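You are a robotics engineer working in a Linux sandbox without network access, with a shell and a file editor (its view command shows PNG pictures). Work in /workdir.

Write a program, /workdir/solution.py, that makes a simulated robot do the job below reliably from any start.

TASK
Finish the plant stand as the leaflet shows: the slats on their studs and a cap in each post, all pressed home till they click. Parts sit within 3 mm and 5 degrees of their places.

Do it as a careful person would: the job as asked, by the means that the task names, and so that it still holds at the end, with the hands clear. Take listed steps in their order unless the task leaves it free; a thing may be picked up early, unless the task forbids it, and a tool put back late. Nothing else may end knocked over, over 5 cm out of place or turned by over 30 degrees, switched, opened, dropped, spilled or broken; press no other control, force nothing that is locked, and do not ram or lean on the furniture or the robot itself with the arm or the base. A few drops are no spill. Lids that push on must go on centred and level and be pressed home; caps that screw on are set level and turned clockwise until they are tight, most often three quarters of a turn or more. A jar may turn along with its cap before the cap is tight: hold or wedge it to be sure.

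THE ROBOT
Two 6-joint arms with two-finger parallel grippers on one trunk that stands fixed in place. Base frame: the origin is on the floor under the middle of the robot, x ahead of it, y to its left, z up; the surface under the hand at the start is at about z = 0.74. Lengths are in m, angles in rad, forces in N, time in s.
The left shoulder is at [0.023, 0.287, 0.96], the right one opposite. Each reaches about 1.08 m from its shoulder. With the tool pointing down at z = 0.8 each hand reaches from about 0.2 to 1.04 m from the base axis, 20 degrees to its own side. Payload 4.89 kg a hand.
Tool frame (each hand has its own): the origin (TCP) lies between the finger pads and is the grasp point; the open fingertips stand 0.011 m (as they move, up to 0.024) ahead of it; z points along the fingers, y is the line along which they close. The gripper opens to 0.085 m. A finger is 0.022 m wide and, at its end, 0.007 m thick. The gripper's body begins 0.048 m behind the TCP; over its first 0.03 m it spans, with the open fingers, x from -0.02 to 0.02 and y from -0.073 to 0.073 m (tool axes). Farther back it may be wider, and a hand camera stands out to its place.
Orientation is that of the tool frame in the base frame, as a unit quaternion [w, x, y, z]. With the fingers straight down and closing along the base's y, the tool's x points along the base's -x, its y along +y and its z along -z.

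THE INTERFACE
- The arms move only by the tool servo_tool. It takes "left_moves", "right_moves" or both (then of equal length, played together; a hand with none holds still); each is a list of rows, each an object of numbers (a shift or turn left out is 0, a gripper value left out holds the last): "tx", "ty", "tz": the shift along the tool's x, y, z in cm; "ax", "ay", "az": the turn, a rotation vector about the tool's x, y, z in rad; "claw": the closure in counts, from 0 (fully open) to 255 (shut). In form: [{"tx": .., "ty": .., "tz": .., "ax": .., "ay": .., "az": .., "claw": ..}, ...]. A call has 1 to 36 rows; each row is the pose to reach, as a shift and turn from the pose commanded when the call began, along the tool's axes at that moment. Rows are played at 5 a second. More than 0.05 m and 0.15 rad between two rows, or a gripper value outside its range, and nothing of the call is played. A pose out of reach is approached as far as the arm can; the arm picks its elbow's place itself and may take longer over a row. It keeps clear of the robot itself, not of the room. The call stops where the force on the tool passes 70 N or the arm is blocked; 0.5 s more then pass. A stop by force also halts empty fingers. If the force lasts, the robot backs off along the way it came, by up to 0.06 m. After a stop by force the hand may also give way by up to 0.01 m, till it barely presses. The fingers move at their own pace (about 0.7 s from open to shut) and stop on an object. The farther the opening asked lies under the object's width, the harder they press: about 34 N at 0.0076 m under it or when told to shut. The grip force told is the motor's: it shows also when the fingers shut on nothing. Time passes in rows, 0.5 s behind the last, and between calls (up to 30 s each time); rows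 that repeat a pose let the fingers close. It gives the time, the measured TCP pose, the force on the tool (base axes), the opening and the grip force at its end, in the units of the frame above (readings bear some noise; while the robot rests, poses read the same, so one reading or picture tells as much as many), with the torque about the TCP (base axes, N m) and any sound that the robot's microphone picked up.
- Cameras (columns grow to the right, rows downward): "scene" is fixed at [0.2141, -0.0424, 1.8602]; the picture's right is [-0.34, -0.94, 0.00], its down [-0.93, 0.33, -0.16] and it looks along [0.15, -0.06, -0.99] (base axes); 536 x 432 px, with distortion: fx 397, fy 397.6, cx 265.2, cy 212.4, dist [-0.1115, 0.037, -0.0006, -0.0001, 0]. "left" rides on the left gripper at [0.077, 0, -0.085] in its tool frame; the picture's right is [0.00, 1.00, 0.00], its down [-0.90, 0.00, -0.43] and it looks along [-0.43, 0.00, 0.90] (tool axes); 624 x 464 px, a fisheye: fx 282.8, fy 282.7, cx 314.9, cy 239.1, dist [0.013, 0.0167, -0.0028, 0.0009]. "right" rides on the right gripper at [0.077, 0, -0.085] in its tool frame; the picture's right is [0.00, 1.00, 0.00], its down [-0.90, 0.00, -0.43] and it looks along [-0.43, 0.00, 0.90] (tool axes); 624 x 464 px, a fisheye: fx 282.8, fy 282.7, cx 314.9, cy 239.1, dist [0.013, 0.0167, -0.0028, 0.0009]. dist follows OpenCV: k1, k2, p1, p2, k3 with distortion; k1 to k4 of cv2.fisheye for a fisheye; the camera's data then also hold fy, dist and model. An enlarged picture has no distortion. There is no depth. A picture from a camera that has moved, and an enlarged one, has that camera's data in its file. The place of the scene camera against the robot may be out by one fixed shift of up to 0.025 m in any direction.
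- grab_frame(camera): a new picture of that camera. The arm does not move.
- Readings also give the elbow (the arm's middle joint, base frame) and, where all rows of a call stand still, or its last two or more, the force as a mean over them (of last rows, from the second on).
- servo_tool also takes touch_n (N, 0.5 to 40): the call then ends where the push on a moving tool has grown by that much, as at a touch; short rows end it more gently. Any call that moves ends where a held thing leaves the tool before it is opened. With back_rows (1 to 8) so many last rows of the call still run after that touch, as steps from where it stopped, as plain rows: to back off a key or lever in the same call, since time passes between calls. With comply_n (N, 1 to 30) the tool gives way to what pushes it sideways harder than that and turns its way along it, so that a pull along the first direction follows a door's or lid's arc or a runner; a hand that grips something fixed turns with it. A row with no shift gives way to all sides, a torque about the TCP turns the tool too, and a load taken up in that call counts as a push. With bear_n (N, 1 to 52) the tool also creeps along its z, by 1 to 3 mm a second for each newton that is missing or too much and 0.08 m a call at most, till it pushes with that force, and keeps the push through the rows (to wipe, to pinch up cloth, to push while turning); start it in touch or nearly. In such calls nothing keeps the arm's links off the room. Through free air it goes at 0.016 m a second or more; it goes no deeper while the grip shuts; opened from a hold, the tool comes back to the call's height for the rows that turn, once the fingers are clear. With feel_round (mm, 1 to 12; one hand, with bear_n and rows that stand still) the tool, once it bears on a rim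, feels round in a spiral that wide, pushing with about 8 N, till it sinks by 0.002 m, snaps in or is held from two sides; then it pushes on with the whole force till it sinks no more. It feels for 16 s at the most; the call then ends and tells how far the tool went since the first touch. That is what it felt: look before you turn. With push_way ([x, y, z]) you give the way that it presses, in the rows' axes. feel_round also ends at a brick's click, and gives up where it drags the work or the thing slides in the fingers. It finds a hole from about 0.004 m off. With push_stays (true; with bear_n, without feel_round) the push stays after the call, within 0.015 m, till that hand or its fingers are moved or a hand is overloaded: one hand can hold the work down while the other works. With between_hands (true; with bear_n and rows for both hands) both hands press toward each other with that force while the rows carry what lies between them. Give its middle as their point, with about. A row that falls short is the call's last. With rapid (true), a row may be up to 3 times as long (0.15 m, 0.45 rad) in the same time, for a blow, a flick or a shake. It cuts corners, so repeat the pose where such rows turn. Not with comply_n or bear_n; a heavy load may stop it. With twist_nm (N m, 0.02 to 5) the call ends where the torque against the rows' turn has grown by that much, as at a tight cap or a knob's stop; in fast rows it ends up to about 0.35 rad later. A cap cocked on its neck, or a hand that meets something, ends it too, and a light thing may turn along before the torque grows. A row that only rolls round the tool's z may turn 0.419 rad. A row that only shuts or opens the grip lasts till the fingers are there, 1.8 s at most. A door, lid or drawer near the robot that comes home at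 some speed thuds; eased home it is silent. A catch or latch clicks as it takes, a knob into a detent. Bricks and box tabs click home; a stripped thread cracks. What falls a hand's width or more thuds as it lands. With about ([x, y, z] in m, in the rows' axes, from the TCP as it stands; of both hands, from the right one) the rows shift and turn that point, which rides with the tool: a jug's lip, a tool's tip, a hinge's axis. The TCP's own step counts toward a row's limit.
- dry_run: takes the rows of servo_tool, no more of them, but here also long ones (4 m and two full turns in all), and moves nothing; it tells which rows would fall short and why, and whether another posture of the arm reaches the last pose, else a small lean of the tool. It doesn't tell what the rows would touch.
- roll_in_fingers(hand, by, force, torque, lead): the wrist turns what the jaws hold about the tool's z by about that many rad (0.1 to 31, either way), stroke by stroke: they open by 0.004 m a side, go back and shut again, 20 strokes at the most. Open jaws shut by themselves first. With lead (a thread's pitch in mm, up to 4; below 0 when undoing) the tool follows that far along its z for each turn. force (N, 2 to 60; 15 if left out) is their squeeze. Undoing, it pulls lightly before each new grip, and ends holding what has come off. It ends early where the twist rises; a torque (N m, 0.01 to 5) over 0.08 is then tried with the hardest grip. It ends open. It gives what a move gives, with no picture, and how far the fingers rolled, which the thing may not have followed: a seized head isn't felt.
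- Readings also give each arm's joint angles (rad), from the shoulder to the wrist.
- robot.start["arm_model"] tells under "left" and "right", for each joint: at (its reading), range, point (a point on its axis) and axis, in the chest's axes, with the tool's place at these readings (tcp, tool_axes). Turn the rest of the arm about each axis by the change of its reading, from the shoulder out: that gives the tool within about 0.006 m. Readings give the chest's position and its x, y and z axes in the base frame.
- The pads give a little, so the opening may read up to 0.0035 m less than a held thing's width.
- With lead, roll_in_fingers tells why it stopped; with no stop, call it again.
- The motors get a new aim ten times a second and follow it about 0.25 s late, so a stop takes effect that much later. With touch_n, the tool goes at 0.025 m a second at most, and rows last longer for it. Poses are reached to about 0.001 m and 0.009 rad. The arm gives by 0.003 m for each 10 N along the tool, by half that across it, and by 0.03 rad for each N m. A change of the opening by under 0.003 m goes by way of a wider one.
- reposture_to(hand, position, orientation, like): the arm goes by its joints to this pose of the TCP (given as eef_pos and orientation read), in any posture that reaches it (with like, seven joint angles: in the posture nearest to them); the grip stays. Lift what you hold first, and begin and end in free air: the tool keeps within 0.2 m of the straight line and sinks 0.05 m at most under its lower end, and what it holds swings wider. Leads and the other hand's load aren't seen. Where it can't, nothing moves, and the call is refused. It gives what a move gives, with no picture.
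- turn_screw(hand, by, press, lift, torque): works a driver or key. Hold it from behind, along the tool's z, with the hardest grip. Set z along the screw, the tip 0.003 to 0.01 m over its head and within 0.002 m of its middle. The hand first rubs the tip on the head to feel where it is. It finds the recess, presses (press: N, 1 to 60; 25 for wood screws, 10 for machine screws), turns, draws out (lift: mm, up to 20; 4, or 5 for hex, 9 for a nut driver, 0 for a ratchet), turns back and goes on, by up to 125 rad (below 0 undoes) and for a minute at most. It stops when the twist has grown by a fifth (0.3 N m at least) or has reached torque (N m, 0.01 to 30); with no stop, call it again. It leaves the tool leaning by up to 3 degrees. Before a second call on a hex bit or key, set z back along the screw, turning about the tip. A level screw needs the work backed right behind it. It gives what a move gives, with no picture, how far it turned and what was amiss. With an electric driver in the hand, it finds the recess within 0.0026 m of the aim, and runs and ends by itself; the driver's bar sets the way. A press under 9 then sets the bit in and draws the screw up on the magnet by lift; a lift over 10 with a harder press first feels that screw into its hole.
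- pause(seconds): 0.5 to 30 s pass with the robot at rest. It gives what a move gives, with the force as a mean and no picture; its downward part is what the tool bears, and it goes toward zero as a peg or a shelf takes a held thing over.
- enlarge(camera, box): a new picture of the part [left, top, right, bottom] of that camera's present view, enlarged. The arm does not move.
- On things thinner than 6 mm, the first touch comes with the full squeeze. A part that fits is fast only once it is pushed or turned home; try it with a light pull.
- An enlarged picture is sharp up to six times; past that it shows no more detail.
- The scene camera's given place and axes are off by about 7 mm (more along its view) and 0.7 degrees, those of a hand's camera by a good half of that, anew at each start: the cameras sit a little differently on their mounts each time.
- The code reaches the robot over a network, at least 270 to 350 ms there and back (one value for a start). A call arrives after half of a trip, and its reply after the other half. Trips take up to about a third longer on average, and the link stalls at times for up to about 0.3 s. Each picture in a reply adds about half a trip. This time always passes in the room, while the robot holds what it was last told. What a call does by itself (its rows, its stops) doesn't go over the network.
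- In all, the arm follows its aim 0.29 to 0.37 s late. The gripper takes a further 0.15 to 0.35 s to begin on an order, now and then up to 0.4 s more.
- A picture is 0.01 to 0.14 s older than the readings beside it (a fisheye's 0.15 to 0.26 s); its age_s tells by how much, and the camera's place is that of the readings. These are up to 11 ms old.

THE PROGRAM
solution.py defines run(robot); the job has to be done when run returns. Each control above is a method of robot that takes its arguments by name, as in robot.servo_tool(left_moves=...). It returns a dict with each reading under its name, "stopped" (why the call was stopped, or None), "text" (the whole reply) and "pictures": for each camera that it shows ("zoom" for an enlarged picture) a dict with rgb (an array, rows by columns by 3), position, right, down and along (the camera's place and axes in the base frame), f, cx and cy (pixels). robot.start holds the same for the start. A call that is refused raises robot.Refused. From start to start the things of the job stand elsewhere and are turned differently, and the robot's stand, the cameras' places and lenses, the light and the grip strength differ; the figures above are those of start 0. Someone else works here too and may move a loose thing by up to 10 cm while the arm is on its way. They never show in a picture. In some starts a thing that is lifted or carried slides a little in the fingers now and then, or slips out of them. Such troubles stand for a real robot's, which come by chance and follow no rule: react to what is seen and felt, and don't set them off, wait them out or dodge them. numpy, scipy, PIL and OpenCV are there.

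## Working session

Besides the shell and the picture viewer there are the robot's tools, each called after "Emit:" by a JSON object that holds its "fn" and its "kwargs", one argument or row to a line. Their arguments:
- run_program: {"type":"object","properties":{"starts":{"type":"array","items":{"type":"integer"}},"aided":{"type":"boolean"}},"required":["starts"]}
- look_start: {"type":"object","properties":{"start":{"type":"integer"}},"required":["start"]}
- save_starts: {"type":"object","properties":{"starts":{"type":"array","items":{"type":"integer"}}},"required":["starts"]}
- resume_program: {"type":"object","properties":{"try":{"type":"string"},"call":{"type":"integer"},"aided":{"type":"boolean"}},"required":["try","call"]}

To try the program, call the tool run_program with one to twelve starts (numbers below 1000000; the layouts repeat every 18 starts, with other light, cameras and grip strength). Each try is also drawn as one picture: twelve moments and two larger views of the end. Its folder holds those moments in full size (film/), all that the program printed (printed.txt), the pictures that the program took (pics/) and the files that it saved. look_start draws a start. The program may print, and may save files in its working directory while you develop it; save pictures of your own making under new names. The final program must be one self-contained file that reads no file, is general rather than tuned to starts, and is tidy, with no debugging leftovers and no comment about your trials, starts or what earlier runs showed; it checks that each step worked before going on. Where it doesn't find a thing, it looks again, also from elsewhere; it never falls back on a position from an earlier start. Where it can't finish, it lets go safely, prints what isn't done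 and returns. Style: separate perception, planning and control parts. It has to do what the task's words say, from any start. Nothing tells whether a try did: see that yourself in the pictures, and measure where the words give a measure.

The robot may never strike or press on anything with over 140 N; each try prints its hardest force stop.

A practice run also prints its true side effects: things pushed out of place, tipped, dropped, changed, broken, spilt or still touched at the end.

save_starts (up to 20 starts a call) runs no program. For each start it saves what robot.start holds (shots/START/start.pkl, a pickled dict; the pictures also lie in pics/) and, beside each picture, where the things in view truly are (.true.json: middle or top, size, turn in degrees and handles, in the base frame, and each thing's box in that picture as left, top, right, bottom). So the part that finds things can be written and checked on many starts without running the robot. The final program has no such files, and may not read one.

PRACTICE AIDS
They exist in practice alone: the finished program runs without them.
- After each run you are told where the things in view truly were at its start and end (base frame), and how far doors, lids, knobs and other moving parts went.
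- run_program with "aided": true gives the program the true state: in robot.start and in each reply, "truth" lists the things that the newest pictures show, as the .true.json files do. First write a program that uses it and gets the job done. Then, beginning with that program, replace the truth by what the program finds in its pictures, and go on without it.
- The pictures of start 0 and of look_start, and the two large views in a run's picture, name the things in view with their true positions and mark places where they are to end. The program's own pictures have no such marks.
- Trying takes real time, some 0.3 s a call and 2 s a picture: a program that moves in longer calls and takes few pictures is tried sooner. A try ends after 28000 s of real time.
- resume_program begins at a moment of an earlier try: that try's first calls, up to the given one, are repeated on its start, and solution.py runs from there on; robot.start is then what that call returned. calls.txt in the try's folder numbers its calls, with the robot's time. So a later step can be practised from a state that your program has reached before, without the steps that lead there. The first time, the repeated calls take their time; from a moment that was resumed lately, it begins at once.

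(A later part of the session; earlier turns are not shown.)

```bash
cd /workdir; cat src/p4.py src/p5.py
```

```text
# =====================================================================================================
# Control
# =====================================================================================================

LONGEST_ROW, WIDEST_ROW = 0.047, 0.14
TOUCH = 5.0


class Setback(Exception):
    """A step has not worked."""


class Link:
    """The calls to the robot, with its latest readings and all that it has heard."""

    def __init__(self, robot):
        self.robot, self.readings, self.sounds = robot, dict(robot.start), []

    def call(self, name, **arguments):
        try:
            reply = getattr(self.robot, name)(**arguments)
        except self.robot.Refused as refusal:
            raise Setback(f"the robot refused a call ({refusal})") from refusal
        self.readings.update(reply)
        self.sounds += [line for line in reply["text"].splitlines() if line.startswith("heard")]
        return reply

    def heard(self, word, since):
        return any(word in sound for sound in self.sounds[since:])


@dataclass
class Load:
    part: Part
    grip: np.ndarray     # the tool's pose in the part's axes
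    width: float

    def boxes(self):
        return self.part.kind.shape.at(inverse(self.grip))


class Hand:
    """One arm with its gripper and camera."""

    def __init__(self, link, side):
        self.link, self.side = link, side
        start = link.robot.start
        self.arm = Arm(start["arm_model"][side], make_pose(np.array(start["chest axes"]).T, start["chest position"]))
        self.cast, self.mount_error, self.bias = colour_cast(start["pictures"][side]), np.zeros(6), np.zeros(3)
        self.load = None
        self.first_view = self._view(start["pictures"][side])

    @property
    def pose(self):
        """The tool's pose, brought into line with the place that its camera reports."""
        w, *vector = self.link.readings[f"{self.side}_orientation"]
        return make_pose(Rotation.from_quat([*vector, w]).as_matrix(),
                         self.link.readings[f"{self.side}_eef_pos"] + self.bias)

    @property
    def opening(self):
        return self.link.readings[f"{self.side}_width"]

    def holds(self):
        return self.load is not None and -0.005 < self.opening - self.load.width < 0.003

    def gear(self, opening=None):
        """The boxes that ride on the tool, also while the fingers go to a new opening."""
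        shape = hand_shape(self.opening, self.opening if opening is None else opening)
        return shape + self.load.boxes() if self.load else shape

    # ----- Moves

    def _play(self, poses, opening=None, **options):
        """Play one row for each pose; gives the reason if the call was stopped."""
        now, rows = self.pose, []
        for pose in poses:
            values = difference(now, pose) * (100, 100, 100, 1, 1, 1)
            rows.append(dict(zip(("tx", "ty", "tz", "ax", "ay", "az"), values.tolist())))
            if opening is not None:
                rows[-1]["claw"] = round(255 * (1 - opening / FULL_OPENING))
        stopped = self.link.call("servo_tool", **{f"{self.side}_moves": rows}, **options)["stopped"]
        if self.load and not self.holds():
            raise Setback(f"the {self.load.part.kind.name} has left the fingers")
        return stopped

    def follow(self, path, opening=None):
        """Go through the poses, one a row, in calls that each start from the measured pose."""
        while path:
            stretch, path = path[:18], path[18:]
            rows = [row for before, after in itertools.pairwise([self.pose, *stretch, stretch[-1]])
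                    for row in straight(before, after, LONGEST_ROW, WIDEST_ROW)]
            stopped = self._play(rows, opening)
            if stopped:
                raise Setback(f"the {self.side} arm was {stopped}")
            if distance(self.pose, stretch[-1]) > 0.03 or turn_between(self.pose, stretch[-1]) > 0.1:
                raise Setback(f"the {self.side} arm fell short of its way")

    def move(self, goal, step=0.015, opening=None):
        self.follow(straight(self.pose, goal, step, 0.08), opening)

    def settle(self, goal, tolerance):
        """Correct the tool's pose until it reads the goal."""
        for _ in range(4):
            if distance(self.pose, goal) < tolerance and turn_between(self.pose, goal) < 10 * tolerance:
                return
            self.move(goal)
        if distance(self.pose, goal) > 0.003:
            raise Setback(f"the {self.side} arm does not get to its pose")

    def feel(self, goal, force=TOUCH, step=0.003):
        """Go slowly toward the goal until the tool pushes with this force; gives the way that is left."""
        way = goal[:3, 3] - self.pose[:3, 3]
        step = max(step, np.linalg.norm(way) / 34)
        self._play(straight(self.pose, goal, step, 0.02) + [goal], touch_n=force)
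        return float((goal[:3, 3] - self.pose[:3, 3]) @ unit(way))

    def set_opening(self, opening):
        for _ in range(2):
            self._play([self.pose] * 2, opening)
            if opening == 0 or abs(self.opening - opening) < 0.002:
                return

    def let_go(self, spare):
        width, self.load = self.opening, None
        self.set_opening(min(FULL_OPENING, width + spare))

    # ----- Pictures

    def _view(self, picture):
        return View(picture, self.mount_error, self.cast, blind_spots(self.opening).at(self.pose))

    def picture(self, around=None):
        """A new view: the whole picture, or an enlargement that takes in these points."""
        if around is None:
            picture = self.link.call("grab_frame", camera=self.side)["pictures"][self.side]
        else:
            lens, size = self.first_view, np.array(self.first_view.rgb.shape[1::-1])
            pixels = lens.project(transform(lens.pose @ inverse(self.pose @ CAMERA_MOUNT), around))
            pixels = np.clip(pixels[pixels[:, 0] > -999], 0, size)
            half = np.clip(np.ptp(pixels, axis=0).max() / 2 + 8, 45, 200)
            middle = np.clip((pixels.min(0) + pixels.max(0)) / 2, half, size - half)
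            box = [int(value) for value in (*middle - half, *middle + half)]
            picture = self.link.call("enlarge", camera=self.side, box=box)["pictures"]["zoom"]
        self.bias = self.bias + 0.5 * (View(picture).reported @ inverse(CAMERA_MOUNT) - self.pose)[:3, 3]
        return self._view(picture)


# =====================================================================================================
# The job
# =====================================================================================================

ATTEMPTS = 10
PUSH_IN = 16.0
PRESSES = (20.0, 30.0, 40.0)
SEARCH_STEPS = [(0, 0), (0, 0), (1.5, 0), (-1.5, 0), (0, 1.5), (0, -1.5), (3, 0), (-3, 0)]


def ring(centre, radius):
    return centre + radius * np.array([X, Y, -X, -Y])


class Job:
    def __init__(self, robot):
        self.link = Link(robot)
        self.hands = {side: Hand(self.link, side) for side in ("left", "right")}
        self.scene, self.active = None, self.hands["left"]

    # ----- Getting about

    def other(self, hand):
        return self.hands["left" if hand.side == "right" else "right"]

    def planner(self, hand, without=None, beside=None):
        """A planner for one hand, with the other one parked or else at the pose `beside`."""
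        arm = self.other(hand).arm
        obstacles = self.scene.obstacles(without) + arm.shape(arm.parking if beside is None else beside)
        return Planner(hand.side, hand.arm, self.scene, obstacles)

    def park(self, hand):
        if distance(hand.pose, hand.arm.parking) > 0.02:
            self.go(hand, hand.arm.parking)

    def go(self, hand, goal, opening=None):
        path = self.planner(hand, beside=self.other(hand).pose).route(hand.pose, goal, hand.gear(opening))
        if path is None:
            raise Setback(f"there is no free way for the {hand.side} hand")
        self.active = hand
        hand.follow(path, opening)

    def travel(self, hand, goal, opening=None):
        self.park(self.other(hand))
        self.go(hand, goal, opening)

    # ----- Looking

    def look(self, target, reach, radius=None, earlier=(), hand=None, vary_roll=False):
        """Take a picture of the target from a new place, with this hand or the one that suits best."""
        options = []
        for one in [hand] if hand else self.hands.values():
            opening = None if one.load else FULL_OPENING
            places = self.planner(one).viewpoints(target, reach, one.gear(opening), one.pose, earlier, vary_roll)
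            options += [(cost + 0.25 * (one is not self.active), one, pose, opening) for cost, pose in places]
        for _, one, pose, opening in sorted(options, key=lambda option: option[0])[:12]:
            if self.planner(one).route(one.pose, pose, one.gear(opening)):
                self.travel(one, pose, opening)
                return one.picture(None if radius is None else ring(target, radius))
        raise Setback("there is no place to look from")

    def look_twice(self, target, reach, radius=None, hand=None):
        first = self.look(target, reach, radius, hand=hand)
        return [first, self.look(target, reach, radius, [first], hand)]

    def find_stand(self):
        """Find the stand in the first pictures, or else in more pictures from high above the bench."""
        views = [View(self.link.robot.start["pictures"]["scene"])] + [hand.first_view for hand in self.hands.values()]
        for x, y in (0.45, 0.3), (0.65, 0.3), (0.45, 0.45), (None, None):
            stand, score = find_stand(views)
            if score > 0.45:
                self.scene = Scene(stand)
                return
            if x:
                for hand, way in zip(self.hands.values(), (1, -1)):
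                    hand.move(shift(x, way * y, 1.15) @ FINGERS_DOWN, step=0.04)
                views = [hand.picture() for hand in self.hands.values()]
                views.append(View(self.link.call("grab_frame", camera="scene")["pictures"]["scene"]))
        raise Setback("the stand is not to be seen")

    def find_stand_again(self, hand):
        """Find the stand near where it was, with one hand's camera; gives the views."""
        scene = self.scene
        views = self.look_twice(transform(scene.stand, 0.1 * Z), 0.36, hand=hand)
        for half, cell, yaws in (0.15, 0.005, np.arange(-45, 46, 3)), (0.015, 0.002, np.arange(-3, 3.1, 0.5)):
            stand, score = search_stand(views, scene.stand, half, cell, np.radians(yaws))
            if score < 0.35:
                raise Setback("the stand is not to be seen")
            scene.stand = stand
        return views

    def calibrate(self, hand):
        """Measure how the hand's camera sits on its mount, by the stand's posts; gives the views."""
        scene = self.scene
        for _ in range(3):
            views = self.find_stand_again(hand)
            near = math.copysign(0.085, transform(inverse(scene.stand), hand.arm.shoulder)[1])
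            for y, reach in (near, 0.2), (near, 0.28), (near, 0.2), (-near, 0.24), (0, 0.2):
                views.append(self.look(transform(scene.stand, (0, y, 0.125)), reach, 0.14, views, hand, vary_roll=True))
            for stray in 0.025, 0.006:
                found = [sight_posts(view, scene.stand, scene.open_posts(), stray=stray) for view in views]
                if sum(map(bool, found)) < 6:
                    break
                scene.stand, hand.mount_error, typical = calibrate(sum(found, []), scene.stand)
                for view in views:
                    view.pose = nudged(view.reported, hand.mount_error)
            else:
                if typical < 0.3:
                    return views
        raise Setback(f"the {hand.side} camera's pictures do not agree")

    def survey(self, targets):
        """Look over the board and the bench around it; `targets` are in the board's axes."""
        views = []
        for x, y in targets:
            views += self.look_twice(transform(self.scene.board, (x, y, 0)), 0.32)
        return views

    def get_bearings(self):
        self.find_stand()
        scene, views = self.scene, []
        for hand in self.hands.values():
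            views += self.calibrate(hand)
        scene.board = scene.stand
        views += self.survey([(-0.08, -0.33), (-0.17, 0), (-0.08, 0.33)])
        scene.board = find_board(views, scene.stand)
        scene.bench_top = find_bench_top(views, scene.board)
        update_parts(scene, views, scene.board[:3, 3], 0.3, 0.6)

    def search_again(self, attempt):
        x = (-0.05, -0.18, 0.06)[attempt % 3]
        views = self.survey([(x, y) for y in (0.42, 0.14, -0.14, -0.42)])
        update_parts(self.scene, views, self.scene.board[:3, 3], 0.4, 0.7)

    def inspect(self, part):
        """Measure a part and what lies around it from close by; tells whether it was about where it was thought."""
        target = part.pose[:3, 3].copy()
        views = self.look_twice(target, *((0.24, 0.15) if part.kind is SLAT else (0.19, 0.11)))
        update_parts(self.scene, views, target, 0.16, 0.16)
        return part in self.scene.parts and np.linalg.norm(part.pose[:3, 3] - target) < 0.02

    # ----- Handling a part

    def pick(self, hand, plan):
        part, grasp, scene = plan.part, plan.grasp, self.scene
        self.travel(hand, backed(part.pose @ grasp.tool, APPROACH), plan.opening)
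        view = hand.picture(None if part.kind is SLAT else ring(part.pose[:3, 3], 0.035))
        fit = fit_part(part.kind, part.pose, [view], [0.003, 0.003, 0.0001, 0.001, 0.001, 0.03],
                       scene.assembly() + scene.loose(without=part), spans=(0.002, 0.0012, 0.0012), axes=np.eye(3))
        if fit.agreement < 0.45 or distance(fit.pose, part.pose) > 0.004:
            raise Setback(f"the {part.kind.name} is no longer where it was")
        part.pose = fit.pose
        tool = part.pose @ grasp.tool
        hand.settle(backed(tool, APPROACH), 0.001)
        if hand.feel(tool, step=0.004) > 0.0025:
            raise Setback(f"the fingers met something on their way to the {part.kind.name}")
        hand.set_opening(0)
        off = difference(tool, hand.pose)
        hand.load = Load(part, grasp.tool @ shift(off[0], 0, off[2]) @ turn(Y, off[4]), grasp.width)
        if not hand.holds():
            hand.load = None
            hand.set_opening(plan.opening)
            raise Setback(f"the fingers did not shut squarely on the {part.kind.name}")
        scene.parts.remove(part)
        hand.move(shift(z=LIFT) @ hand.pose, step=0.008)

    def put_down(self, hand, goal):
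        load = hand.load
        self.travel(hand, shift(z=LIFT) @ goal @ load.grip)
        hand.settle(shift(z=LIFT) @ goal @ load.grip, 0.001)
        hand.feel(shift(z=-0.002) @ goal @ load.grip, force=3, step=0.002)
        load.part.pose = hand.pose @ inverse(load.grip)
        self.scene.parts.append(load.part)
        hand.let_go(3 * RELEASE)
        hand.move(backed(hand.pose, LIFT), step=0.008)

    def aim(self, hand, seat, goal):
        """Hold the part over its seat and measure both in one picture; gives the part's pose at home."""
        scene, load = self.scene, hand.load

        def home():
            return min(seat.kind.alike(scene.stand @ seat.place), key=lambda pose: turn_between(pose, goal))

        for _ in range(3):
            overhead = entry_and_overhead(seat.kind, home(), load.grip, scene.stand)[1]
            self.travel(hand, overhead)
            held = hand.pose @ inverse(load.grip)
            view = hand.picture(None if seat.kind is SLAT else np.vstack([ring(held[:3, 3], 0.018),
                                                                          ring(home()[:3, 3], 0.024)]))
            fit = measure_held(seat.kind, hand.pose @ inverse(load.grip), hand.pose, view)
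            if fit.agreement < 0.4:
                raise Setback(f"the {seat.kind.name} cannot be made out in the fingers")
            load.grip = inverse(fit.pose) @ hand.pose
            in_view = load.boxes().at(hand.pose).grown(0.001)
            if relocate_stand(scene, [view], in_view) < (2 if seat.kind is SLAT else 1):
                if not relocate_stand(scene, self.find_stand_again(hand)):
                    raise Setback("the stand's posts are not to be seen")
            elif distance(entry_and_overhead(seat.kind, home(), load.grip, scene.stand)[1], overhead) < 0.012:
                return home()
        raise Setback(f"the seat of {seat.name} cannot be made out")

    def insert(self, hand, seat, goal):
        """Lower the held part into its seat, push it in and let go."""
        load = hand.load
        for step in SEARCH_STEPS:
            goal = self.aim(hand, seat, goal)
            if self.planner(hand).way_in(seat.kind, shift(z=0.004) @ goal, load.grip, load.width, True, math.inf) is None:
                raise Setback(f"the {seat.kind.name} cannot be set in as it is held")
            aside = hand.pose[:3, :2] @ step / 1000 * (1, 1, 0)
            entry = entry_and_overhead(seat.kind, shift(*aside) @ goal, load.grip, self.scene.stand)[0]
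            hand.move(shift(z=0.003) @ entry, step=0.01)
            hand.settle(entry, 0.0004)
            since, tool = len(self.link.sounds), shift(*aside) @ goal @ load.grip
            short = hand.feel(tool, step=0.002)
            if short < 0.006:
                if not self.link.heard("snap", since):
                    hand.feel(shift(z=-short - 0.006) @ hand.pose, force=PUSH_IN, step=0.0015)
                short = hand.pose[2, 3] - tool[2, 3]
            if short < 0.004 or self.link.heard("snap", since):
                hand.let_go(RELEASE)
                seat.filled = True
                hand.move(shift(z=0.016) @ backed(hand.pose, 0.008), step=0.005)
                seat.clicked = self.link.heard("snap", since) and not self.link.heard("pop", since)
                return
            hand.move(shift(z=seat.kind.engagement + 0.005 - short) @ hand.pose, step=0.004)
        raise Setback(f"{seat.name} does not go in")

    def press(self, seat):
        """Press a part home with the shut fingertips, harder until it has clicked, and check its height by touch."""
        top = transform(self.scene.stand @ seat.place, seat.kind.top * Z)
        for hand in self.active, self.other(self.active):
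            pose = self.planner(hand).pressing(top, hand.pose)
            if pose is not None:
                break
        else:
            raise Setback(f"{seat.name} cannot be reached to press it")
        self.travel(hand, shift(z=0.02) @ pose, opening=0)
        hand.set_opening(0)
        hand.settle(shift(z=0.02) @ pose, 0.001)
        since = len(self.link.sounds)
        hand.feel(shift(z=0.002) @ pose, step=0.004)
        for force in PRESSES:
            hand.feel(shift(z=pose[2, 3] - hand.pose[2, 3] - 0.008 - force / 2000) @ hand.pose, force, step=0.002)
            height = hand.pose[2, 3] - pose[2, 3]
            seat.clicked |= self.link.heard("snap", since)
            if seat.clicked or height < -0.004:
                break
        hand.move(shift(z=0.02) @ pose, step=0.008)
        if abs(height) > 0.003:
            seat.filled = seat.clicked = False
            self.scene.parts.append(Part(seat.kind, shift(z=max(0.0, height)) @ self.scene.stand @ seat.place))
            raise Setback(f"{seat.name} stands {1000 * height:.0f} mm off its height")

    # ----- After a setback

    def recover(self):
        """Get the hand empty and off whatever it is near."""
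        hand, scene = self.active, self.scene
        if hand.load and not hand.holds():
            load, hand.load = hand.load, None
            below = hand.pose @ inverse(load.grip)
            below[2, 3] = scene.board[2, 3] + 0.01
            load.part.pose = below
            scene.parts.append(load.part)
        if self.planner(hand).gap(hand.pose, hand.gear()) < 0.012:
            hand.move(shift(z=0.008) @ backed(hand.pose, 0.025), step=0.006)
        if hand.load:
            self.set_aside(hand)

    def set_aside(self, hand):
        load, planner = hand.load, self.planner(hand)
        tilts = [np.eye(4)] + (CAP.alike(turn(Y, CAP_LYING)) if load.part.kind is CAP else [])
        for tilt in sorted(tilts, key=lambda tilt: lean(tilt @ load.grip))[:2]:
            for goal in itertools.chain(*free_places(self.scene, load.part, tilt, hand.pose)):
                above = planner.way_in(load.part.kind, goal, load.grip, load.width, False)
                if above is not None and planner.route(hand.pose, above, hand.gear()):
                    return self.put_down(hand, goal)
        raise Setback(f"there is no place to lay the {load.part.kind.name} down")

    # ----- The steps of the leaflet

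    def advance(self, seat, attempt):
        """Bring one part a move nearer to the seat."""
        scene = self.scene
        if not parts_for(scene, seat):
            self.search_again(attempt)
        for part in parts_for(scene, seat)[:1]:
            if not self.inspect(part):
                return
            plan = plan_transfer([self.planner(hand, without=part) for hand in self.hands.values()], part, seat)
            part.failures += 1
            if plan is None:
                raise Setback(f"there is no way to take that {part.kind.name}")
            hand = self.hands[plan.side]
            self.pick(hand, plan)
            if plan.seat:
                self.insert(hand, seat, plan.goal)
                self.press(seat)
            else:
                self.put_down(hand, plan.goal)
                part.failures -= 2

    def fill(self, seat):
        for attempt in range(ATTEMPTS):
            try:
                self.advance(seat, attempt)
            except Setback as setback:
                print(f"{seat.name}: {setback}")
                self.recover()
            if seat.filled:
                return

    def finish(self):
        self.get_bearings()
        for seat in self.scene.seats:
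            self.fill(seat)
        for hand in self.active, self.other(self.active):
            self.park(hand)


def run(robot):
    job = Job(robot)
    try:
        job.finish()
    except Setback as setback:
        print(setback)
    print([(seat.name, seat.filled, seat.clicked) for seat in job.scene.seats if not seat.clicked])
```

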